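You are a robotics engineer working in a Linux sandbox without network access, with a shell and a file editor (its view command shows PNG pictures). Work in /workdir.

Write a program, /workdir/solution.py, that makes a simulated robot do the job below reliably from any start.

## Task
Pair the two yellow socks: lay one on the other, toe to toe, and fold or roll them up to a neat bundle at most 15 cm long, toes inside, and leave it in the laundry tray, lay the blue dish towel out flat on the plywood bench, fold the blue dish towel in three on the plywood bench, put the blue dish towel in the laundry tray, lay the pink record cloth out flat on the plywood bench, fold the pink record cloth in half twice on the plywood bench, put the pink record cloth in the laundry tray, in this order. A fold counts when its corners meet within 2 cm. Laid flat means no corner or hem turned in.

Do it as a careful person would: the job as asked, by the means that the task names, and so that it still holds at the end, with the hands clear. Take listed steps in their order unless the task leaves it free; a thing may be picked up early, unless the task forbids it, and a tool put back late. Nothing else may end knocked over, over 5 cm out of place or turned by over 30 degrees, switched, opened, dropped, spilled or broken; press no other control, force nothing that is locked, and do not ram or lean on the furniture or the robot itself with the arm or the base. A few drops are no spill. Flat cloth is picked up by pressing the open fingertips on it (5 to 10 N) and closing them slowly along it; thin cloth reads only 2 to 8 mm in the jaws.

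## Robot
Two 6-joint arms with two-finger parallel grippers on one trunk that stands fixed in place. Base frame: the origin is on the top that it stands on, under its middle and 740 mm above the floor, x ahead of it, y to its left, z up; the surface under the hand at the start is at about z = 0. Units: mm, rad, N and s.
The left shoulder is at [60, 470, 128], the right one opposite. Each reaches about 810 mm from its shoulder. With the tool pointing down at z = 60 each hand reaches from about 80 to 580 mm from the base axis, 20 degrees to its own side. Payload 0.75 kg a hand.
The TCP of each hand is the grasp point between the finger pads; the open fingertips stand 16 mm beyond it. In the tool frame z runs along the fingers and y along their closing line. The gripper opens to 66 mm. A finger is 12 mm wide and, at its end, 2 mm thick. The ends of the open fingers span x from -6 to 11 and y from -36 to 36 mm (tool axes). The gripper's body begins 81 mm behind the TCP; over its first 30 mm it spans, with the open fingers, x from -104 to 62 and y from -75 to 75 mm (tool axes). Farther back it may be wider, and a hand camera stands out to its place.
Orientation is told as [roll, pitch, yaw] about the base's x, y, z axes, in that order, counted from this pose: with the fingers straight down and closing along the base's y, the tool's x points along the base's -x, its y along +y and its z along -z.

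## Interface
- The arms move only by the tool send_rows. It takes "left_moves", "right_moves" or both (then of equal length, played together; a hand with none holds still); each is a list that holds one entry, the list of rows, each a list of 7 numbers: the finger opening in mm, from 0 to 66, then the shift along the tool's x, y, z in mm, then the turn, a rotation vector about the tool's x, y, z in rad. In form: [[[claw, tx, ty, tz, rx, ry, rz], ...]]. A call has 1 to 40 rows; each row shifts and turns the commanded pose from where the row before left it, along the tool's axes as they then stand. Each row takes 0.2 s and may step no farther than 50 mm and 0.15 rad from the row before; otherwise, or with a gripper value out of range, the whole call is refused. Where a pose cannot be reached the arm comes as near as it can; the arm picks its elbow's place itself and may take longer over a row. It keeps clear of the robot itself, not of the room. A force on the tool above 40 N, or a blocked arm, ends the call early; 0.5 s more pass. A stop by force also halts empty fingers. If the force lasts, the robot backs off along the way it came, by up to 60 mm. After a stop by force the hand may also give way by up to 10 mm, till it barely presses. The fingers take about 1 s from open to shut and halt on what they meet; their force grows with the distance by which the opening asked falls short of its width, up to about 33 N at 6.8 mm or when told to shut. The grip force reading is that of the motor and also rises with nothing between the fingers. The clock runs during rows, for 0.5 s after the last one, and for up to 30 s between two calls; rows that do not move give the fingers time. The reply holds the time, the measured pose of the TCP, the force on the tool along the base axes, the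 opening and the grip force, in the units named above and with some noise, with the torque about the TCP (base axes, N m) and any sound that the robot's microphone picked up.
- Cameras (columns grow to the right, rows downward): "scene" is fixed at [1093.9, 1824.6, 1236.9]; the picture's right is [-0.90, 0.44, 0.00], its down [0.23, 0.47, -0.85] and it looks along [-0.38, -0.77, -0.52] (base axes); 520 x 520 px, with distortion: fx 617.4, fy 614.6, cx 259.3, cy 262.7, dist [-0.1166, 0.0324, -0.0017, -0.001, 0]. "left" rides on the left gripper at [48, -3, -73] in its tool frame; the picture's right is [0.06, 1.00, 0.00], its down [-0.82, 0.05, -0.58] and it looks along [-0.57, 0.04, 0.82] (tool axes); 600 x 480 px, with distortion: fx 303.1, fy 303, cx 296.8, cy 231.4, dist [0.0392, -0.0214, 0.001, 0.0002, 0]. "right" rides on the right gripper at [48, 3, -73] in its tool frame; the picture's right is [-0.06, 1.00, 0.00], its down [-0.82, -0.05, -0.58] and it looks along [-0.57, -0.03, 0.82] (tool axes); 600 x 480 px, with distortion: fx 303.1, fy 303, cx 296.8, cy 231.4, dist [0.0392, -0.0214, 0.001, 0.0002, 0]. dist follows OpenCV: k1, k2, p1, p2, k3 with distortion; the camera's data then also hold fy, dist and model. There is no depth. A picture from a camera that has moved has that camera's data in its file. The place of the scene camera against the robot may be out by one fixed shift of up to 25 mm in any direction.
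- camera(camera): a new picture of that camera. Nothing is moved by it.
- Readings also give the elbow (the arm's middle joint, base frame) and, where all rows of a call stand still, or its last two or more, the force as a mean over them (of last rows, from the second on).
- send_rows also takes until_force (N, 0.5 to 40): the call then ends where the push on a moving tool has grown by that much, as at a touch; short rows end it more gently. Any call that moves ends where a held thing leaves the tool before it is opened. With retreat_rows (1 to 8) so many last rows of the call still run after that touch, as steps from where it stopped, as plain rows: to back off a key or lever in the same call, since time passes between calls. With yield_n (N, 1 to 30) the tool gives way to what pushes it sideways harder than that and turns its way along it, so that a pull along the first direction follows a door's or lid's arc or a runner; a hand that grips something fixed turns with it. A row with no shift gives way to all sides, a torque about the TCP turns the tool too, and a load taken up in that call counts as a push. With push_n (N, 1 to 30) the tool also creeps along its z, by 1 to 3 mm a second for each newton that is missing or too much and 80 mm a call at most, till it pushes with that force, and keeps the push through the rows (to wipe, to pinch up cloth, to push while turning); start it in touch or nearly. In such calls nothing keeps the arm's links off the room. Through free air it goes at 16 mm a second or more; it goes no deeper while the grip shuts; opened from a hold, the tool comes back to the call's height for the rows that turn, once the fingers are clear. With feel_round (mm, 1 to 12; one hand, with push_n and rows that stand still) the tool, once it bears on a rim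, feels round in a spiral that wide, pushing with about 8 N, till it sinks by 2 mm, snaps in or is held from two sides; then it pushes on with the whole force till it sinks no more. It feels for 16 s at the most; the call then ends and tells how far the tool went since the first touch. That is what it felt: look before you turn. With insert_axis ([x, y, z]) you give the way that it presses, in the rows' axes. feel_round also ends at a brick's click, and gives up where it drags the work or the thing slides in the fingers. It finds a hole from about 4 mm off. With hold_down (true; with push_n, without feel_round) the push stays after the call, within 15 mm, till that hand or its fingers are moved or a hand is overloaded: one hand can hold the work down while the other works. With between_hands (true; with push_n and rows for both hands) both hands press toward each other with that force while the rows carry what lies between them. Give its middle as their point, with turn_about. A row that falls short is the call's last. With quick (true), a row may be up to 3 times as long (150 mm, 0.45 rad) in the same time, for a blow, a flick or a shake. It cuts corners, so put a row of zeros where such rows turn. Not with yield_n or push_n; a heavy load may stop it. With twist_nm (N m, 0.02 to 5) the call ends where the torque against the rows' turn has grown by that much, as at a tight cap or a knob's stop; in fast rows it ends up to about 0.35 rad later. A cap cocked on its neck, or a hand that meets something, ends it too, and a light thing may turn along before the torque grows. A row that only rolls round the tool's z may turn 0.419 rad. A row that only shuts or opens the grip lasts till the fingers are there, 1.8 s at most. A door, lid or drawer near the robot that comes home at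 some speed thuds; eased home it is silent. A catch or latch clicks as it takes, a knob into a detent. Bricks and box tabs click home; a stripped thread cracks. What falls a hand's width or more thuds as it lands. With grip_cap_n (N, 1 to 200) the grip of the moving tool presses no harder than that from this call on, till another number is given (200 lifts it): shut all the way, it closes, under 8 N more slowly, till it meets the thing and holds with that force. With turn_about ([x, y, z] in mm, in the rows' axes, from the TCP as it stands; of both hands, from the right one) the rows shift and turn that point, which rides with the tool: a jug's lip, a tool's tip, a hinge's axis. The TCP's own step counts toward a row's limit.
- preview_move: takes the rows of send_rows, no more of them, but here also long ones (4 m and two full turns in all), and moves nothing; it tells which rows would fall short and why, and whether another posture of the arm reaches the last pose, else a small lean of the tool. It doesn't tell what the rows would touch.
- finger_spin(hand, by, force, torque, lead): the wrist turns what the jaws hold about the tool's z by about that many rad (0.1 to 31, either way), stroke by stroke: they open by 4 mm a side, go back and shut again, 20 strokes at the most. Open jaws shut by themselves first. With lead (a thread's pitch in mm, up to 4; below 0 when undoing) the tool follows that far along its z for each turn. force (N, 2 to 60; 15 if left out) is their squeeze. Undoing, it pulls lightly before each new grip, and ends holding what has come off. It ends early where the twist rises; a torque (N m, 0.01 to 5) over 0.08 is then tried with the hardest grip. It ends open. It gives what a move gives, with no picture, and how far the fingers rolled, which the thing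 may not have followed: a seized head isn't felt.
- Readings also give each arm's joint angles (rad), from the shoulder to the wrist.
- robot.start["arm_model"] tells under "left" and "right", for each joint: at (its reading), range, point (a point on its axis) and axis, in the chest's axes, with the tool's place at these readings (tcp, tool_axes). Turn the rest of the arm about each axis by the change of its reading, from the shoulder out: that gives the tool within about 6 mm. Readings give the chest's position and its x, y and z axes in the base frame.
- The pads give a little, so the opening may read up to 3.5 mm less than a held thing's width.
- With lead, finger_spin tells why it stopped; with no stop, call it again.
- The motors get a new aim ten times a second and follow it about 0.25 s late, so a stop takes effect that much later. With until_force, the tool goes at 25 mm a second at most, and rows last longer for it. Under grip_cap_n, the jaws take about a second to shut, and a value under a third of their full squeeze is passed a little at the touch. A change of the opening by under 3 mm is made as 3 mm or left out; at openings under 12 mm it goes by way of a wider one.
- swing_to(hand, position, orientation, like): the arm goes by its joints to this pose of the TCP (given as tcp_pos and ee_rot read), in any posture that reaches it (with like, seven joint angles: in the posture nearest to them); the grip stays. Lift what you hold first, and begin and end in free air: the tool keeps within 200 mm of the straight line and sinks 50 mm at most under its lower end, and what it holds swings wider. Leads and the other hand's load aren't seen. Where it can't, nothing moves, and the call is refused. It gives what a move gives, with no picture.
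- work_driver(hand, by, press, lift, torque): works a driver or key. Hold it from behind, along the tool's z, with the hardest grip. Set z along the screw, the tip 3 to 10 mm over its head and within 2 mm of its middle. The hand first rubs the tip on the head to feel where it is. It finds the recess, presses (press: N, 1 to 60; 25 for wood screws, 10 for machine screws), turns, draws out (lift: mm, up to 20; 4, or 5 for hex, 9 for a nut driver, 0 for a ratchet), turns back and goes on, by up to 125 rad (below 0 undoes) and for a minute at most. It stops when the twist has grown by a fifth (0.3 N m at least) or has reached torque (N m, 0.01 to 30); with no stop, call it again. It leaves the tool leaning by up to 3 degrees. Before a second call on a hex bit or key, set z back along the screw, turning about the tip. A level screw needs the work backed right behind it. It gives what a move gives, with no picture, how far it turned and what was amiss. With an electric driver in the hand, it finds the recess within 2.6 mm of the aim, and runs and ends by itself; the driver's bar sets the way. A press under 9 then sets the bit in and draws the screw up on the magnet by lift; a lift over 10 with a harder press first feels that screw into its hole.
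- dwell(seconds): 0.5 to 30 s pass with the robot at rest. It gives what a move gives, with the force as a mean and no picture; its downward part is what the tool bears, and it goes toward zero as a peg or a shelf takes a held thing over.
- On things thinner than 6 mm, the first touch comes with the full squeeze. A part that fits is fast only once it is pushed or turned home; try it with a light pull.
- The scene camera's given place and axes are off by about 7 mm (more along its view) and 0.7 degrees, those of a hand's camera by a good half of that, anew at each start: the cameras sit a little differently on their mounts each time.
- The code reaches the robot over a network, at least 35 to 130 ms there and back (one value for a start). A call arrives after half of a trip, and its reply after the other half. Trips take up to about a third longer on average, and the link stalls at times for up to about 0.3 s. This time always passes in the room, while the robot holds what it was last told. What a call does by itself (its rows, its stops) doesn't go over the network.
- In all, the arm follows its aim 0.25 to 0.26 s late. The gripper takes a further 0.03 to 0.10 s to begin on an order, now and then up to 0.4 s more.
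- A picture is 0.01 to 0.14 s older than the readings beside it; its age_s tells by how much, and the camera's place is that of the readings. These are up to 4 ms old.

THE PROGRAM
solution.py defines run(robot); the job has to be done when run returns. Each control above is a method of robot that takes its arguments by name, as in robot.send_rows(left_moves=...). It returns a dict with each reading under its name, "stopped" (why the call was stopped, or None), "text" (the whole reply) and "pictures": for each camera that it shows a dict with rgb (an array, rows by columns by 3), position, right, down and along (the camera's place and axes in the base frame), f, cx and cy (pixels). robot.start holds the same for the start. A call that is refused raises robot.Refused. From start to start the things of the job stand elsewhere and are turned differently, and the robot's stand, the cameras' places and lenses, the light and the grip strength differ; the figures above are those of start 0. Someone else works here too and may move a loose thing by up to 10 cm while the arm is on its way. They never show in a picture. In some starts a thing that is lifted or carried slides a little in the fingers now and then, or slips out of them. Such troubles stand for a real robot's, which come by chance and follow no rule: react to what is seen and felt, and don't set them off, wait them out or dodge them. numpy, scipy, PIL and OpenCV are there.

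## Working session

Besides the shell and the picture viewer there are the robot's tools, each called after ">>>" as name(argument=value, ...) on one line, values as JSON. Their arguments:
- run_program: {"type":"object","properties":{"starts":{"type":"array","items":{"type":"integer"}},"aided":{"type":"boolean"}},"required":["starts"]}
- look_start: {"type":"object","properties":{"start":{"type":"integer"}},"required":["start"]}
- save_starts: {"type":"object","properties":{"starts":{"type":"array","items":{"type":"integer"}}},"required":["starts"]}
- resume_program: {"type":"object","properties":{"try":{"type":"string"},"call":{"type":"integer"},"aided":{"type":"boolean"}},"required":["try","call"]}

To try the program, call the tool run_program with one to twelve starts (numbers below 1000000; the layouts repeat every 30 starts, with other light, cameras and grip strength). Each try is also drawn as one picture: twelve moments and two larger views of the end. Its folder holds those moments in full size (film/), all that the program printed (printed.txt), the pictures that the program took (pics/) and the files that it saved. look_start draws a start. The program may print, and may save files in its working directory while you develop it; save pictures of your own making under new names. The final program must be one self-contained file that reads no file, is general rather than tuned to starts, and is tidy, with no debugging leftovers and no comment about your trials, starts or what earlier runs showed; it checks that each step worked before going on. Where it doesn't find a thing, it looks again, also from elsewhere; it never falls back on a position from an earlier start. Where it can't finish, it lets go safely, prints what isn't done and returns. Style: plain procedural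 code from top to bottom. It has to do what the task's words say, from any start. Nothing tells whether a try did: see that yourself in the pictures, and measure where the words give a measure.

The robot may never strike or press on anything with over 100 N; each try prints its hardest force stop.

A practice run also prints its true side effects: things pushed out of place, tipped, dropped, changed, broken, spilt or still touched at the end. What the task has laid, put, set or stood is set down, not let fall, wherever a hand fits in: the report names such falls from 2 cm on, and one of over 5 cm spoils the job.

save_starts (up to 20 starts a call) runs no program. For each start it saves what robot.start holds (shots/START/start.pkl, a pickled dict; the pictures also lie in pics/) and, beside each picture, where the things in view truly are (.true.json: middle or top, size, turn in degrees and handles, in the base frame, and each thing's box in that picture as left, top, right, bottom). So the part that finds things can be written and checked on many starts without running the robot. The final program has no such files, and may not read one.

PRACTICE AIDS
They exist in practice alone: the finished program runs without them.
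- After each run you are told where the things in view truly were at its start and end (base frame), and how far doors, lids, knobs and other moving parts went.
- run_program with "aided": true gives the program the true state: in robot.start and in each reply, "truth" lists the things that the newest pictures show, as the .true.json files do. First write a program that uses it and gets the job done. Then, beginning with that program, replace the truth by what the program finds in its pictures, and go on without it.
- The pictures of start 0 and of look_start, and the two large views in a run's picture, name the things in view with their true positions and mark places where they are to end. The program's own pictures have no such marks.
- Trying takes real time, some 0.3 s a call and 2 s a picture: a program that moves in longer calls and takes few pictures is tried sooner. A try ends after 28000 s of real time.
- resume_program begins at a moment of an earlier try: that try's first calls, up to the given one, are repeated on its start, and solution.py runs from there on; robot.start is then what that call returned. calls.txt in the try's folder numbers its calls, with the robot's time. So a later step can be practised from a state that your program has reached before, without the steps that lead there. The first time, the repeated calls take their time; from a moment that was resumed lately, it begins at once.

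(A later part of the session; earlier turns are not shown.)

```bash
cd /workdir/dev; cat e_cloth.py
```

```text
# ---------------------------------------------------------------- laying a cloth out flat

# A cloth is laid out along its lane. One that is short enough lands flatter when it is laid toward the robot: `away` is the cost of not doing so.
TOWEL = dict(name='blue dish towel', colour='blue', width=274.0, length=403.0, lane=10.0, away=0.0)
RECORD_CLOTH = dict(name='pink record cloth', colour='pink', width=259.0, length=259.0, lane=20.0, away=1.5)
TRAILS = {'right': (vec(190, 140), vec(0.6, -0.8)), 'left': (vec(450, 200), vec(-0.55, -0.83))}
PARKING = vec(295, -435)
NEARLY_FLAT, RIDGE = 0.85, 44.0


def share_of(cloth, shape):
    return shape['area'] / (cloth['width'] * cloth['length'])


def hem_grips(shape, box):
    """Grips on the hem at which a box begins, as near to its two corners as the cloth lies under the finger."""
    grips = []
    for j in (0, 1):
        along, inward = unit(box[0, 1 - j] - box[0, j]), unit(box[1, j] - box[0, j])
        places = [box[0, j] + inset * along + DEPTH * inward for inset in INSET + np.arange(0, 61, 5)]
        grips.append((next((at for at in places if shape['mask'][cell_of(at - 10 * along)]), places[-1]), inward))
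    return grips


def corner_grips(shape, corner, inward):
    """Three ways to pinch a corner, each with its cost: square to the hem that is to be held, along its own axis, or along the hem."""
    along = across(inward) * np.sign(across(inward) @ corner['inward'])
    ways, costs = (inward, corner['inward'], along), (0.0, 0.6 * abs(corner['inward'] @ inward) + 0.1, 1.2)
    if shape['doubled'] and corner['angle'] > 1.15:
        # With both fingers standing on the cloth, the pinch takes only the upper of two layers.
        grips = [(corner['at'] + 27 * corner['inward'] + RIDGE * way, way) for way in ways]
    else:
        grips = [(corner['at'] + 23 * corner['inward'] + (26 - 10 * corner['inward'] @ way) * way, way) for way in ways]
        grips[1] = tip_grip(shape, corner['at'])
    return zip(costs, grips)


def holds_on(cloth, shape):
    """The ways to hold a cloth in two places, each with its cost: best are two sound corners of a short hem."""
    width, length, line = cloth['width'], cloth['length'], shape['line']
    options = []
    if share_of(cloth, shape) > NEARLY_FLAT:
        for way in (vec(1, 0), vec(0, 1), vec(0, -1), vec(-1, 0)):
            box = box_of(shape, way)
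            hems = sides_of(box)[1]
            long = hems.mean() > width + 50
            cost = sum(min(dent(shape, at), 30) for at in box[0]) / 6 + np.clip((length if long else width) - hems[0] - 8, 0, 40) / 8
            options.append((cost - 6 + 7 * long + 2 * cloth['away'] * (way[0] >= 0), hem_grips(shape, box)))
        return options
    for a, b in permutations([c for c in corners_of(shape) if c['angle'] < 2.15], 2):
        arc = np.roll(line, -a['index'], 0)[:(b['index'] - a['index']) % len(line)]
        span, along = norm(b['at'] - a['at']), unit(b['at'] - a['at'])
        if len(arc) > len(line) / 2 or span < 175:
            continue
        bulge = cross(arc - a['at'], along)
        lines = (0, width), (1, length), (2.5, np.hypot(width, length))
        cost = min([cost + abs(full - span) / 60 for cost, full in lines if span < full + 14], default=9)
        cost += min(bulge.max(), 120) / 40 + max(-bulge.min() - 20, 0) / 10 + sum(max(c['angle'] - 1.75, 0) / 0.2 for c in (a, b))
        for (more_a, grip_a), (more_b, grip_b) in product(*(corner_grips(shape, c, across(along)) for c in (a, b))):
            options.append((cost + more_a + more_b, [grip_a, grip_b]))
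    return options


def best_hold(cloth, shape, anew, shun):
    """The most promising two-handed hold, with the turn that brings the hands abreast; None if none is any good.

    If it is to be done `anew`, a hold that turns the cloth is preferred, since the last one did no good.
    """
    best, least = None, 7.0
    for cost, pair in sorted(holds_on(cloth, shape), key=lambda option: option[0]):
        for left, right in (pair, pair[::-1]):
            span = left[0] - right[0]
            turn = wrap(np.pi / 2 - angle_of(span))
            room = norm(span) - 45 * sum(abs(inward @ unit(span)) for at, inward in pair)
            if cost < least and abs(turn) < 1.85 and room > 140 + 70 * np.clip(abs(turn) - 0.5, 0, 1):
                again = all(any(norm(at - 30 * inward - p) < 60 for p in shun) for at, inward in pair)
                total = cost + 0.4 * abs(turn) + anew * (abs(turn) < 0.6) + 2.5 * again + effort('left', left) + effort('right', right)
                total += cloth['away'] * (turned(left[1] + right[1], turn)[0] > -0.5)
                if total < least and wrist_gap({'left': left, 'right': right}, turn) > 235:
                    best, least = ({'left': left, 'right': right}, turn), total
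    log('RES hold', round(least, 1), best)  #DEV
    return best


def lay(cloth, shape, grips, turn):
    """Lifts a cloth with both hands, pulls it taut and lays it out, held hem first; returns where it was let go.

    A hem is laid down on its other face: so the crease of the pinch curls it up and does not tuck it under.
    """
    def abreast(x, z):
        # A cloth that is held by its long side goes to the right, where both hands will reach its short hem.
        y = min(cloth['lane'] if gap < width + 10 else -100, tray_edge() - 60 - gap / 2)
        return {h: pose((x, y + SIDE[h] * gap / 2), z, yaws[h], (0, -SIDE[h] * lean_for(gap))) for h in HANDS}

    if not take(shape, grips, dict.fromkeys(grips, turn), RIDGE + 2 if shape['doubled'] else 52):
        return [at for at, inward in grips.values()]
    width, length, gap = cloth['width'], cloth['length'], hand_gap()
    yaws = {h: np.clip(S['aim'][h][3] + turn + SIDE[h], -2.1, 2.1) - SIDE[h] for h in HANDS}
    inward = {h: turned(grips[h][1], turn) for h in HANDS}
    slack = min((full - 2 * INSET - gap for full in (width, length)), key=abs)
    if abs(slack) < 25:
        gap += max(slack, 0) / 2
    elif carry(*hoist(abreast(270, 300))):
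        gap = stretch(np.hypot(width, length) - 60)
    hang = (length if gap < width + 10 else width) - DEPTH
    way = vec(-1 if (inward['left'] + inward['right'])[0] < -0.5 and gap < length else 1, 0)
    run = min(hang + (35 if abs(gap + 2 * INSET - width) < 20 else 110), 390 if way[0] > 0 else 370)
    places = {h: leaning_back(h, p, way) for h, p in abreast(150 + run if way[0] > 0 else 220, 7).items()}
    log('RES lay', 'away' if way[0] > 0 else 'toward', round(gap), run, [p[4:] for p in places.values()])  #DEV
    if not spread(places, run * way, hang, brush=way):
        return []
    if D.get('lay'): snap('left'); note('released', cloth['colour']); peek('released')  #DEV
    inward = {h: vec(-way[0] * abs(v[0]), v[1]) for h, v in inward.items()}
    stroke({h: (p[:2] + PIN * inward[h], inward[h]) for h, p in places.items()})
    return [p[:2] for p in places.values()]


def flaws_of(cloth, shape, slack):
    """Where a cloth that lies nearly flat falls short of its full outline: by how much, and a grip to stroke from."""
    box = box_of(shape, vec(1, 0))
    sizes = np.array(sides_of(box))
    full = vec(cloth['length'], cloth['width'])[::1 if sizes[0].mean() > sizes[1].mean() else -1]
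    axes = unit((box[1] - box[0]).sum(0)), unit((box[:, 1] - box[:, 0]).sum(0))
    lack = full * max((sizes.mean(1) / full).max() - 0.01, 1) - sizes.mean(1) + 2
    flaws = []
    for u, v in np.ndindex(5, 5):
        inward = vec((u == 0) - (u == 4), (v == 0) - (v == 4))
        if inward.any():
            along, beside = vec(4 - u, u) / 4, vec(4 - v, v) / 4
            at, way = beside @ (along @ box.swapaxes(0, 1)), unit(inward @ axes)
            short = np.maximum(full - 8, sizes.max(1) - 4) - [beside @ sizes[0], along @ sizes[1]]
            size = max(dent(shape, at) + 1, *np.abs(inward) * np.maximum(short, lack))
            flaws.append((size, at + max(52, 2 * dent(shape, at) + 18) * way, way))
    worst = []
    for size, at, way in sorted(flaws, key=lambda flaw: -flaw[0]):
        if size > 11 + slack and all(norm(at - grip[0]) > 100 for _, grip in worst):
            worst.append((size, (at, way)))
    log('RES flat?', sizes.round(0).tolist(), round(max(f[0] for f in flaws), 1), [g[1][0].round(0).tolist() for g in worst])  #DEV
    return worst


def flatten(cloth, shape, shun):
    """Lifts, lays and strokes a cloth again and again, till it lies flat with its length away from the robot.

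    Returns it, and notes as the lead the way from the hem that was held last to the other one.
    """
    widest, in_vain, slack, stroked, hold = 0.0, 0, 0.0, False, None
    for attempt in attempts(40):
        share = share_of(cloth, shape)
        note(f"flatten {attempt} share {share:.2f}", cloth['colour'])  #DEV
        if share > NEARLY_FLAT:
            box, flaws = box_of(shape, vec(1, 0)), flaws_of(cloth, shape, slack)
            handy = (sides_of(box)[0].mean() > cloth['length'] - 50 and unit(box[1, 0] - box[0, 0])[0] > 0.92
                     and abs(shape['centre'][1] - cloth['lane']) < 70 and 125 < box[..., 0].min() and box[..., 0].max() < 630)
            if handy and not flaws:
                S['lead'] = vec(-1 if shun and shun[0][0] > shape['centre'][0] else 1, 0)
                return shape
            if handy and flaws[0][0] < 45 and not stroked:
                for size, grip in flaws[:4]:
                    stroke({handier(grip): grip})
                shape, stroked = find(cloth['colour'], overview(shape['centre'][1]))[0], True
                slack += 1 if slack else 3
                continue
        in_vain, widest = (0 if share > min(widest + 0.04, NEARLY_FLAT) else in_vain + 1), max(widest, share)
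        shape['doubled'] = share < 0.6 and (hold is not None or shape['area'] > 0.88 * size_of(shape).prod())
        log('RES doubled', shape['doubled'])  #DEV
        hold = best_hold(cloth, shape, 3 * in_vain * (share < NEARLY_FLAT), shun) if in_vain < 3 and share > 0.38 else None
        if hold:
            shun = lay(cloth, shape, *hold)
        else:
            hand, grip = best_tip(shape, ('right', 'left'), shun)
            start, way = TRAILS[hand]
            hang = np.hypot(cloth['width'], cloth['length']) - DEPTH - 20
            run = way * min(hang + 110, 540 if hand == 'right' else 420)
            shun, widest = [start + run if trail(shape, hand, grip, start + run, run, hang) else grip[0]], 0.0
        shape, stroked = find(cloth['colour'], overview(cloth['lane'] - 30 if hold else -110))[0], False
    raise GiveUp('the %s does not lie flat' % cloth['name'])


# ---------------------------------------------------------------- folding a cloth and putting it away

FOLD_X, TRAY_AT_HAND = 380.0, vec(325, 35)

# The least and the most that a folded cloth may measure, in width and length, when its corners meet.
IN_THREE, IN_HALF, IN_FOUR = ((128, 268), (153, 291)), ((124, 254), (143, 284)), ((123, 126), (141, 143))


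def square_up(shape):
    """Draws a flat cloth that lies askew out along its shorter diagonal, or its corners could not meet."""
    for attempt in range(2):
        box = box_of(shape, vec(1, 0))
        diagonals = [(box[end, 1], box[1 - end, 0]) for end in (0, 1)]
        spans = [np.ptp(shape['line'] @ unit(left - right)) for left, right in diagonals]
        note(f"skew {spans[0] - spans[1]:.0f}", shape['colour'])  #DEV
        if np.ptp(spans) < 9:
            break
        ends = diagonals[np.argmin(spans)]
        inward = unit(ends[1] - ends[0])
        pull_apart({h: (at + 42 * SIDE[h] * inward, SIDE[h] * inward) for h, at in zip(HANDS, ends)}, 0.48 * np.ptp(spans) + 3)
        shape = find(shape['colour'], overview(shape['centre'][1]))[0]
    else: note('skew end', shape['colour'])  #DEV
    return shape


def grips_across(box, share, beyond):
    """By hand, grips near both sides of a box, so far beyond the line that cuts it at a share of its length."""
    line, inward = (1 - share) * box[0] + share * box[1], unit((box[1] - box[0]).sum(0))
    line = line[np.argsort(-line[:, 1])] + beyond * inward
    return {h: (at + 20 * unit(line.mean(0) - at), inward) for h, at in zip(HANDS, line)}


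def take_crease(shape, box, share):
    """Pinches a ridge up along the line at this share of a cloth's length; returns whether both hands have it."""
    grips = grips_across(box, share, RIDGE / 2)
    here = take(boxed(shape, box), grips, dict.fromkeys(grips, 0.0), RIDGE, tries=[(tilt, inset, 11) for tilt, inset, force in TRIES])
    note(f"fold {box.reshape(4, 2).round(0).tolist()} here {here}", shape['colour'])  #DEV
    return bool(here)


def fold_in_three(shape):
    """Takes a cloth a third from its far hem and lays that crease on the near hem, the far third trailing on top."""
    box = box_of(shape, vec(-1, 0))
    ends = grips_across(box, 1.0, 4 - RIDGE / 2)
    there = sight(boxed(shape, box), stances(ends, dict.fromkeys(ends, 0.0)), ends)
    if there and take_crease(shape, box, 0.35):
        places = {h: pose(at + there[h], 10, S['aim'][h][3], S['aim'][h][4:]) for h, (at, inward) in ends.items()}
        if flip({h: leaning_back(h, p, ends[h][1]) for h, p in places.items()}, 26, HIGH_ARC):
            snap('left'); note('laid', shape['colour'])  #DEV
            stroke({h: (p[:2] - PIN * ends[h][1], -ends[h][1]) for h, p in places.items()})
    return find(shape['colour'], overview(shape['centre'][1]), 6.0)[0]


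def fold_in_half(shape, way):
    """Lifts a cloth by its middle line till both halves hang, and lays them down along `way`, the crease leading."""
    box, goal = box_of(shape, way), vec(FOLD_X, -30) + 58 * way
    # The ridge rises a little toward the finger that stands still, so it is aimed short of the middle.
    if take_crease(shape, box, 0.477):
        gap, turn = hand_gap(), wrap(angle_of(way) - angle_of((box[1] - box[0]).sum(0)))
        places = {h: pose(goal + vec(0, SIDE[h] * gap / 2), 8, p[3] + turn, p[4:]) for h, p in S['aim'].items()}
        if spread({h: leaning_back(h, p, way) for h, p in places.items()}, 150 * way, 115, 30, glide=105):
            snap('left'); note('laid', shape['colour'])  #DEV
            stroke({h: (p[:2] - PIN * way, -way) for h, p in places.items()})
    return find(shape['colour'], overview(shape['centre'][1]), 6.0)[0]


def look_at_edge():
    """Pictures of the right edge of the bench; notes where that is."""
    pics = look_at(vec(FOLD_X, -430))
    S['edge'] = right_edge(pics, FOLD_X)
    return pics


def corner_toward(shape, way):
    """The corner of a folded cloth that lies farthest along `way`, and the direction that halves it."""
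    box = box_of(shape, vec(1, 0))
    i, j = np.unravel_index((box @ way).argmax(), (2, 2))
    return box[i, j], unit(unit(box[1 - i, j] - box[i, j]) + unit(box[i, 1 - j] - box[i, j]))


def overhang(shape, locate, way, goal):
    """Slides a folded cloth till its end or corner toward `way` juts out so far over the right edge of the bench.

    `locate` tells where that is, and which way leads into the cloth. Returns the cloth anew, and a grip on the part that juts out or None.
    """
    for attempt in range(7):
        end, inward = locate(shape, way)
        juts, turn = S['edge'] - end[1], wrap(np.pi / 2 - angle_of(inward))
        note(f"overhang {juts:.0f} {inward}", shape['colour'])  #DEV
        if abs(juts - goal) < 3.6 + attempt and abs(turn) < 0.12 + 0.02 * attempt:
            return shape, (end + (juts - 2) * inward, inward)
        turn = slide(end + 92 * inward, turn, vec(FOLD_X, S['edge'] - goal + 92 + np.clip(0.5 * (juts - goal), -5, 6)))
        shape, way = find(shape['colour'], look_at_edge(), shape['height'])[0], turned(-inward, turn)
    return shape, None


def take_overhang(tips, inward):
    """Reaches in from beside the bench, one finger under the jutting end, and grips all its layers flat."""
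    def reach(beyond, z):
        return {'right': raised(shifted(grip, beyond * inward), z) - np.r_[(where('right') - S['aim']['right'])[:3], 0, 0, 0]}
    grip = pose(tips, 3, angle_of(inward) - np.pi / 2, 1.35 * inward)
    beside = raised(shifted(grip, -35 * inward), -3)
    travel({'right': raised(beside, 110)}, 56)
    for attempt in range(3):
        # Wide open, the lower finger gets under a drooping end, but it would also pass under the top of the bench.
        if (move({'right': beside, 'speed': 200}, {'right': shifted(beside, 10 * inward), 'speed': 50}, {'rows': 1})
                and move({**reach(-3, 1), 'speed': 80}, {'grip': {'right': 34}, 'rows': 3}, {**reach(4, 1), 'rows': 2}, {'rows': 1})):
            move({**reach(0, 3), 'grip': {'right': 0}, 'rows': 4}, {'rows': 4})
            peek('shut', ['right']); log('RES gripped', where('right') - grip, state('right'))  #DEV
        on_bench = S['last']['right_opening'] > 22
        if holds('right') and not on_bench:
            return True
        move({'grip': {'right': 56}, 'rows': 4}, {'right': beside, 'speed': 80})
        if not on_bench:
            break
        grip = shifted(grip, -7 * inward)
    move({'right': raised(beside, 110)})
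    return False


def lay_flap(shape, far, inward, length):
    """Turns the held end of a strip over onto its far end, which it sights on the way, since the strip may slide."""
    def stage(xy, z, lean):
        return pose(xy, z, angle_of(inward) - np.pi / 2, lean * inward)
    start = where('right')[:2]
    way = (2 * (far - start) @ inward - length) * inward
    legs = [{'right': stage(start + share * way, 5 + rise * norm(way), lean), 'speed': 120}
            for share, rise, lean in ((0.04, 0.12, 1.0), (0.2, 0.31, 0.6), (0.45, 0.4, 0.1), (0.68, 0.33, -0.35))]
    if not carry(*legs, {'rows': 1}):
        return put_down(['right'])
    slid = drift(dict(shape, window=25), snap('right'), far)
    note(f"over {slid} depth {length - (far - start) @ inward:.0f}", shape['colour'])  #DEV
    goal = start + way + (0 if slid is None else slid @ inward) * inward
    set_down([{'right': stage(goal - 10 * inward, 34, -0.7), 'speed': 120}], {'right': stage(goal, 15, -0.7)}, 24, inward)


def fold_over(shape, way):
    """Folds a strip's right end onto its left end at the edge of the bench; its crease lies toward `way`."""
    def right_end(strip, outward):
        # That end may droop, so it is measured off from the other one.
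        box = box_of(strip, -outward)
        inward = unit((box[1] - box[0]).sum(0))
        return box[1].mean(0) - length * inward, inward

    length = sides_of(box_of(shape, vec(0, 1)))[0].mean()
    look_at_edge()
    for attempt in range(3):
        shape, grip = overhang(shape, right_end, vec(0, -1), 24)
        if not grip:
            break
        tips, inward = grip[0] - 11 * way, grip[1]
        box = box_of(shape, inward)
        far = tips + (box[1].mean(0) - tips) @ inward * inward
        note(f"fold {box.reshape(4, 2).round(0).tolist()} here {S['edge']} {length:.0f}", shape['colour'])  #DEV
        if take_overhang(tips, inward):
            lay_flap(boxed(shape, box), far, inward, length)
        shape = find(shape['colour'], look_at_edge(), 7.0)[0]
        if size_of(shape)[1] < 240 or size_of(shape)[0] > 150:
            break
    return shape


def tow_into_tray(shape):
    """Takes the folded towel by its far side and draws it into the tray, which is brought next to it.

    On that side the fingers get all three layers, and the loose lower hem trails, so that it cannot be tucked under.
    """
    def stage(beyond, z):
        return {h: pose(in_tray(beyond - TRAY_SIZE[0] / 2, SIDE[h] * gap / 2), z, p[3], p[4:]) for h, p in S['aim'].items()}
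    way = vec(1, 0)
    fetch_tray(vec(shape['line'][:, 0].max() + 52 + TRAY_SIZE[0] / 2, shape['centre'][1]))
    for attempt in range(3):
        grips = grips_across(box_of(shape, -way), 0.0, 38)
        if take(shape, grips, dict.fromkeys(grips, 0.0), 56, 20, 3.5):
            gap = hand_gap() + 3
            peek('scooped'); note('scooped', 'blue')  #DEV
            places = stage(128, TRAY_FLOOR + 11)
            if set_down([{**stage(*point), 'speed': 150} for point in ((-35, 95), (25, 95), (65, 64), (112, 34))], places, 34, way):
                peek('released'); note('landed', 'blue')  #DEV
                stroke({h: (p[:2] - PIN * way, -way) for h, p in places.items()})
                snap('left'); note('landed stroked', 'blue')  #DEV
            return
        shape = find(shape['colour'], overview(shape['centre'][1]), 6.0)[0]


def lift_into_tray(shape, way):
    """Takes a square pack by its loose corners, which lie toward `way`, and lays it in the tray.

    Only the right hand gets a finger under the pack, at the edge of the bench, so the tray is brought within its reach.
    """
    fetch_tray(TRAY_AT_HAND)
    for way in (way, vec(0, -1), vec(0, -1)):
        shape, grip = overhang(find(shape['colour'], look_at_edge(), 7.0)[0], corner_toward, way, 33)
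        if grip and take_overhang(*grip):
            diagonal = unit(S['tray']['out'] + S['tray']['side'])
            place = pose(in_tray(40, -114), TRAY_FLOOR + 14, angle_of(diagonal) - np.pi / 2, 0.7 * diagonal)
            peek('lifted', ['right']); note('scooped', 'pink')  #DEV
            spread({'right': place}, -180 * diagonal, 165, 24)
            snap('right'); note('landed', 'pink')  #DEV
            return


def is_folded(shape, limits, ways, gap):
    """Whether a folded cloth has the square outline of its size, and its corners toward the `ways` meet within the gap."""
    size, slack = size_of(shape), max(gap - 20, 0) / 2
    judge(f"size {size} fill {shape['area'] / size.prod():.2f}", shape)  #DEV
    if not ((limits[0] < size + slack).all() and (size - slack < limits[1]).all() and shape['area'] > 0.9 * size.prod()):
        return False
    for way in ways:
        at, inward = corner_toward(shape, way)
        hand = min(HANDS, key=lambda h: distance(h, at))
        out = bearing(hand, at)
        pic = look({hand: pose(at - 25 * inward, 55 + shape['height'], out + wrap(angle_of(inward) - out))})[0]
        note(f"gap {corner_gap(pic, shape, at, inward):.0f} {way}", shape['colour']); log('RES gapat', *at, *inward, shape['height'])  #DEV
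        if corner_gap(pic, shape, at, inward) > gap:
            return False
    return True


def fold_towel(shape, gap):
    """Folds the towel in three and puts it in the tray; returns it anew, and whether all went well."""
    corners = [vec(x, y) for x in (-1, 1) for y in (1, -1)]
    shape = fold_in_three(shape)
    if not is_folded(shape, IN_THREE, corners, gap + 3):
        return shape, False
    tow_into_tray(shape)
    put_tray_back()
    shape = find(shape['colour'], tray_pictures(), 10.0)[0]
    return shape, lies_in_tray(shape) and is_folded(shape, IN_THREE, corners, gap + 3)


def fold_record_cloth(shape, gap):
    """Folds the record cloth in half twice and puts it in the tray; returns it anew, and whether all went well."""
    way, left = S['lead'], vec(0, 1)
    shape = fold_in_half(shape, way)
    if not is_folded(shape, IN_HALF, (left - way, -left - way), gap - 3):
        return shape, False
    shape = fold_over(shape, way)
    if not is_folded(shape, IN_FOUR, [left - way], gap):
        return shape, False
    lift_into_tray(shape, left - way)
    put_tray_back()
    shape = find(shape['colour'], tray_pictures(), 11.0)[0]
    return shape, lies_in_tray(shape) and is_folded(shape, IN_FOUR, [vec(-1, -1)], gap + 1)


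def fold_away(cloth, fold, pics):
    """Lays a cloth out flat, folds it and puts it in the tray; begins anew where a step comes out badly."""
    shape, shun = find(cloth['colour'], pics, 8.0)[0], []
    for attempt in attempts(20):
        shape, done = fold(square_up(flatten(cloth, shape, shun)), 20 + attempt / 2)
        if done:
            return
        shun = [corner_toward(shape, S['lead'] + vec(0, y))[0] for y in (1, -1)]
    raise GiveUp('the %s does not stay folded' % cloth['name'])


def park(cloth, pics):
    """Moves a heap to the far right, out of the way of the other things."""
    for attempt in range(4):
        shape = find(cloth['colour'], pics, 12.0)[0]
        if shape['line'][:, 1].max() < -285:
            break
        grip = min(middle_grips(shape), key=lambda g: effort('right', g) + abs(g[1][0]))
        if take(shape, {'right': grip}, {'right': 0.0}, 60, top=50):
            place = moved_to('right', PARKING, 30)
            set_down(hoist({'right': raised(place, 230)}) + [{'right': raised(place, 50)}], {'right': place}, 60)
        pics = look_at(PARKING) + look_at(shape['centre'])
```

```bash
cd /workdir/dev; cat a_arm.py; cat g_run.py; cat x16.py; cat build.py
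```

```text
from itertools import permutations, product, takewhile

import numpy as np
import cv2
from scipy import ndimage
from scipy.spatial.transform import Rotation

# ---------------------------------------------------------------- the arms

HANDS = ('left', 'right')
SIDE = {'left': 1.0, 'right': -1.0}
UPPER_ARM, ELBOW_BEND, FOREARM, HAND = 305.94, 0.1974, 300.0, 199.7
DOWN = np.diag([-1.0, 1.0, -1.0])
TIP = np.array([3.0, 0.0, 16.0])
OPEN = 66.0
TIME_LIMIT = 1700.0

S = {}


class GiveUp(Exception):
    """A step cannot be finished."""


def attempts(count):
    """Counts tries at a step, for as long as there is time."""
    return takewhile(lambda attempt: S['last']['time_s'] < TIME_LIMIT, range(count))


def vec(*values):
    return np.array(values, float)


def norm(v):
    return float(np.linalg.norm(v))


def unit(v):
    return np.asarray(v, float) / (norm(v) + 1e-9)


def heading(angle):
    return vec(np.cos(angle), np.sin(angle))


def angle_of(v):
    return float(np.arctan2(v[1], v[0]))


def across(v):
    return vec(-v[1], v[0])


def cross(a, b):
    return a[..., 0] * b[..., 1] - a[..., 1] * b[..., 0]


def wrap(angle):
    return (angle + np.pi) % (2 * np.pi) - np.pi


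def turned(v, angle):
    return rot_z(angle)[:2, :2] @ v


def rot_z(a):
    c, s = np.cos(a), np.sin(a)
    return np.array([[c, -s, 0], [s, c, 0], [0, 0, 1.0]])


def rot_y(a):
    c, s = np.cos(a), np.sin(a)
    return np.array([[c, 0, s], [0, 1.0, 0], [-s, 0, c]])


def rot_vec(v):
    return cv2.Rodrigues(np.asarray(v, float))[0]


def forward(hand, q):
    """Place and axes of the TCP for six joint angles."""
    turn = rot_z(q[0])
    fore = turn @ rot_y(q[1] + q[2])
    axes = fore @ rot_z(q[3]) @ rot_y(q[4]) @ rot_z(q[5])
    upper = (turn @ rot_y(q[1] + ELBOW_BEND))[:, 2]
    return S['shoulder'][hand] + UPPER_ARM * upper + FOREARM * fore[:, 2] + HAND * axes[:, 2], axes


def inverse(hand, tcp, axes):
    """Joint angles for a TCP pose, or None where the wrist is out of reach."""
    w = tcp - HAND * axes[:, 2] - S['shoulder'][hand]
    d = norm(w)
    if not 100 < d < UPPER_ARM + FOREARM - 2:
        return None
    turn, slope = np.arctan2(w[1], w[0]), np.arctan2(np.hypot(w[0], w[1]), w[2])
    lift = slope - np.arccos((UPPER_ARM ** 2 + d * d - FOREARM ** 2) / (2 * UPPER_ARM * d)) - ELBOW_BEND
    fore = slope + np.arccos((FOREARM ** 2 + d * d - UPPER_ARM ** 2) / (2 * FOREARM * d))
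    m = (rot_z(turn) @ rot_y(fore)).T @ axes
    return vec(turn, lift, fore - lift, np.arctan2(m[1, 2], m[0, 2]),
               np.arccos(np.clip(m[2, 2], -1, 1)), np.arctan2(m[2, 1], -m[2, 0]))


def mirror(hand):
    return vec(-SIDE[hand], 1, 1, -SIDE[hand], 1, -SIDE[hand])


def joint_readings(hand):
    return np.delete(S['last'][hand + '_joint angles'], 2) * mirror(hand)


def read_pose(hand):
    last = S['last']
    return vec(*last[hand + '_tcp_pos']), Rotation.from_euler('xyz', last[hand + '_ee_rot']).as_matrix() @ DOWN


# A pose is [x, y, z, yaw, lean x, lean y]: where the fingertips are, which way the hand's camera
# faces, and how far (rad) the fingers tilt from straight down toward +x and +y.

def pose(xy, z, yaw, lean=(0, 0)):
    return vec(xy[0], xy[1], z, yaw, lean[0], lean[1])


def raised(p, z):
    return pose(p, z, p[3], p[4:])


def shifted(p, by):
    return pose(p[:2] + by, p[2], p[3], p[4:])


def frame_of(p):
    axes = rot_vec([p[5], -p[4], 0]) @ rot_z(p[3]) @ DOWN
    return p[:3] - axes @ TIP, axes


def backed(p, by):
    """A pose drawn back along the fingers."""
    return p - np.r_[by * frame_of(p)[1][:, 2], 0, 0, 0]


def pose_of(hand, tcp, axes):
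    z = axes[:, 2]
    lean = unit(z[:2]) * np.arccos(np.clip(-z[2], -1, 1))
    level = rot_vec([lean[1], -lean[0], 0]).T @ axes
    tip = tcp + axes @ TIP
    out = bearing(hand, tip)
    return pose(tip, tip[2], out + wrap(angle_of(-level[:, 0]) - out), lean)


def bearing(hand, xy):
    """The direction from a hand's shoulder to a place."""
    return angle_of(np.asarray(xy[:2]) - S['shoulder'][hand][:2])


def distance(hand, xy):
    return norm(np.asarray(xy[:2]) - S['shoulder'][hand][:2])


def motor_angles(hand, p):
    """What the motors must read for the fingertips to be truly at a pose; None if they cannot."""
    q = inverse(hand, *frame_of(p))
    if q is None:
        return None
    q = q - S['error'][hand][:6]
    fits = -1.7 < q[1] < 1.2 and 0.55 < q[2] < 3.0 and abs(q[3]) < 1.6 and 0.15 < q[4] < 2.16 and abs(q[5]) < 3.02
    return q if fits else None


def within_reach(hand, p, way, most=1.5):
    """The pose with as little further lean along `way` as brings it in reach, or None."""
    for extra in np.arange(0, most, 0.03):
        trial = p + np.r_[0, 0, 0, 0, way * extra]
        if motor_angles(hand, trial) is not None:
            return trial
    return None


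def where(hand):
    """The true pose of the fingertips, from the motors and the calibration."""
    return pose_of(hand, *forward(hand, joint_readings(hand) + S['error'][hand][:6]))


def motor_frame(hand, p):
    """What the TCP must read for the fingertips to be at a pose, leaning more or turning less if need be; else None."""
    out = bearing(hand, p)
    for way in (1, -1):
        for limit in (2.9, 2.6, 2.3):
            near = within_reach(hand, pose(p, p[2], out + np.clip(p[3] - out, -limit, limit), p[4:]), way * heading(out))
            if near is not None:
                return forward(hand, motor_angles(hand, near))
    return None


def step_between(a, b):
    return np.r_[a[1].T @ (b[0] - a[0]), cv2.Rodrigues(a[1].T @ b[1])[0].ravel()]


def split(a, b, parts):
    """The step from one frame to another, as so many rows."""
    turn = step_between(a, b)[3:] / parts
    frames = [(a[0] + (b[0] - a[0]) * k / parts, a[1] @ rot_vec(turn * k)) for k in range(parts + 1)]
    return [step_between(u, v) for u, v in zip(frames, frames[1:])]


def move(*legs, **options):
    """Plays legs one after the other; returns False if they are out of reach or the robot stopped on the way.

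    A leg is a dict: under a hand's name its next pose, 'grip' the openings by hand,
    'speed' in mm/s and 'rows' the least number of rows.
    """
    hands = [h for h in HANDS if any(h in leg or h in leg.get('grip', {}) for leg in legs)]
    if any(leg.get('speed', 0) > 245 for leg in legs):
        options['quick'] = True
    longest, widest = (148, 0.44) if 'quick' in options else (49, 0.147)
    rows = {h: [] for h in hands}
    aim, sent, grip = dict(S['aim']), dict(S['sent']), dict(S['grip'])
    for leg in legs:
        goal = {h: leg.get(h, aim[h]) for h in hands}
        opening = {h: leg.get('grip', {}).get(h, grip[h]) for h in hands}
        way = max(norm(goal[h][:3] - aim[h][:3]) for h in hands)
        turn = max(norm(goal[h][3:] - aim[h][3:]) for h in hands)
        count = int(max(leg.get('rows', 1), np.ceil(way / (0.2 * leg.get('speed', 230))), np.ceil(1.1 * turn / widest)))
        for share in np.arange(1, count + 1) / count:
            frame = {h: motor_frame(h, aim[h] + share * (goal[h] - aim[h])) if h in leg else sent[h] for h in hands}
            if None in frame.values():
                log('RES unreachable', aim, goal)  #DEV
                return False
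            steps = [step_between(sent[h], frame[h]) for h in hands]
            parts = 1 + int(max(max(norm(s[:3]) / longest, norm(s[3:]) / widest) for s in steps))
            for h in hands:
                width = grip[h] + share * (opening[h] - grip[h])
                rows[h] += [np.round(np.r_[width, s], 6).tolist() for s in split(sent[h], frame[h], parts)]
                sent[h] = frame[h]
        aim.update(goal)
        grip.update(opening)
    for first in range(0, len(rows[hands[0]]), 40):
        S['last'] = S['robot'].send_rows(**{h + '_moves': [rows[h][first:first + 40]] for h in hands}, **options)
        trace_move(hands, sent, len(rows[hands[0]]))  #DEV
        if S['last']['stopped'] or 'out of reach' in S['last']['text']:
            for h in hands:
                take_stock(h, 0 in (S['grip'][h], grip[h]))
                if joint_readings(h)[2] < ELBOW_BEND + 0.05:
                    bend_elbow(h)
            return False
    S['aim'], S['sent'], S['grip'] = aim, sent, grip
    return True


def take_stock(hand, told_to_shut=False):
    """Starts the bookkeeping of commands anew from the readings."""
    S['aim'][hand], S['sent'][hand] = where(hand), read_pose(hand)
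    opening = S['last'][hand + '_opening']
    S['grip'][hand] = 0.0 if told_to_shut and opening < 24 else float(np.clip(opening, 0.1, OPEN))


def realign(hand):
    """Sends a hand to its commanded pose anew and by its joints, since the robot shifts that while it keeps up a push."""
    tcp, axes = S['sent'][hand]
    q = inverse(hand, tcp, axes)
    like = np.insert((joint_readings(hand) if q is None else q) * mirror(hand), 2, 0.0)
    try:
        S['last'] = S['robot'].swing_to(hand=hand, position=tcp.tolist(), like=like.tolist(),
                                        orientation=Rotation.from_matrix(axes @ DOWN).as_euler('xyz').tolist())
        trace_move([hand], S['sent'], 0)  #DEV
    except S['robot'].Refused:
        take_stock(hand, S['grip'][hand] == 0)


def bend_elbow(hand):
    """Frees an arm whose elbow has snapped through at full stretch."""
    p = S['aim'][hand]
    p = raised(shifted(p, -60 * heading(bearing(hand, p))), max(p[2], 100))
    log('RES elbow', hand)  #DEV
    if motor_frame(hand, p):
        S['aim'][hand], S['sent'][hand] = p, motor_frame(hand, p)
        realign(hand)


def begin(robot):
    S.clear()
    S.update(robot=robot, last=robot.start, aim={}, sent={}, grip={}, doubted=False,
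             floor=dict.fromkeys(HANDS, 2.0), roll=dict.fromkeys(HANDS, 0.0), error={h: np.zeros(12) for h in HANDS})
    chest = vec(*robot.start['chest position'])
    S['shoulder'] = {h: chest + robot.start['arm_model'][h]['point'][1] for h in HANDS}
    for hand in HANDS:
        take_stock(hand)



# ---------------------------------------------------------------- the job

def run(robot):
    to_do = ['the socks, paired, in the tray', 'the dish towel, folded, in the tray', 'the record cloth, folded, in the tray']
    begin(robot)
    try:
        pics = survey()
        calibrate(pics)
        learn_bench(pics)
        find_tray(pics)
        heap = find(TOWEL['colour'], pics, 12.0)[0]['centre']
        park(RECORD_CLOTH, pics)
        pair_socks(overview(60))
        to_do.pop(0)
        fold_away(TOWEL, fold_towel, look_at(heap))
        to_do.pop(0)
        fold_away(RECORD_CLOTH, fold_record_cloth, look_at(PARKING))
    except (GiveUp, robot.Refused) as reason:
        print('Stopped: %s. Not done: %s.' % (reason, '; '.join(to_do)))
        put_down(HANDS)
    move({h: raised(S['aim'][h], 260) for h in HANDS}, {h: rest(h) for h in HANDS})
def main(robot):
    s, pics = setup(robot); D['cap'] = 540; log('RES', s)
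    clear_socks()
    if s in (1, 3, 5, 13, 17, 25):
        heap = xy(truth('blue')['centre']); park(RECORD_CLOTH, look_at(xy(truth('pink')['centre'])))
        fold_away(TOWEL, fold_towel, look_at(heap)); log('RES done b', S['last']['time_s'])
        return
    dump('right', xy(truth('blue')['centre']), vec(300, 30)); overview(); dump('left', xy(truth('blue')['centre']), in_tray(-95, 30))
    fold_away(RECORD_CLOTH, fold_record_cloth, look_at(xy(truth('pink')['centre']))); log('RES done p', S['last']['time_s'])
import sys,pickle,numpy as np,glob,os,json,base64,re,cv2
parts=[a for a in sys.argv[1:] if '=' not in a]
if len(parts)==1: parts='a_arm b_cam d_see c_hand e_cloth f_sock z_dev x_common'.split()+parts
opt=dict(a.split('=',1) for a in sys.argv[1:] if '=' in a)
src=''.join(open(f'/workdir/dev/{p}.py').read() for p in parts)
src+='\nREF='+open('/workdir/dev/ref.json').read()+'\n'
if 'state' in opt:
    st={}
    for key in opt['state'].split(','):
        run,v=key.split(':'); f=sorted(glob.glob(f'/workdir/runs/{run}/v*.pkl'))[int(v)-1 if int(v)>0 else int(v)]
        d=pickle.load(open(f,'rb')); n=d['n']+d.get('n0',0)
        t=[float(l.split()[1]) for l in open(f'/workdir/runs/{run}/calls.txt') if l.split()[0]==str(n)]
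        st[key]=(base64.b64encode(pickle.dumps((d['S'],d['truth'],n,[]))),np.r_[d['S']['sent']['left'][0],d['S']['sent']['right'][0]].round().tolist(),t[0]); print(key,'resume at call',n,t)
    src+='STATE='+repr(st)+'\n'
if 'tune' in opt: src+='TUNE.update('+opt['tune']+')\n'
open('/workdir/solution.py','w').write(src)
```

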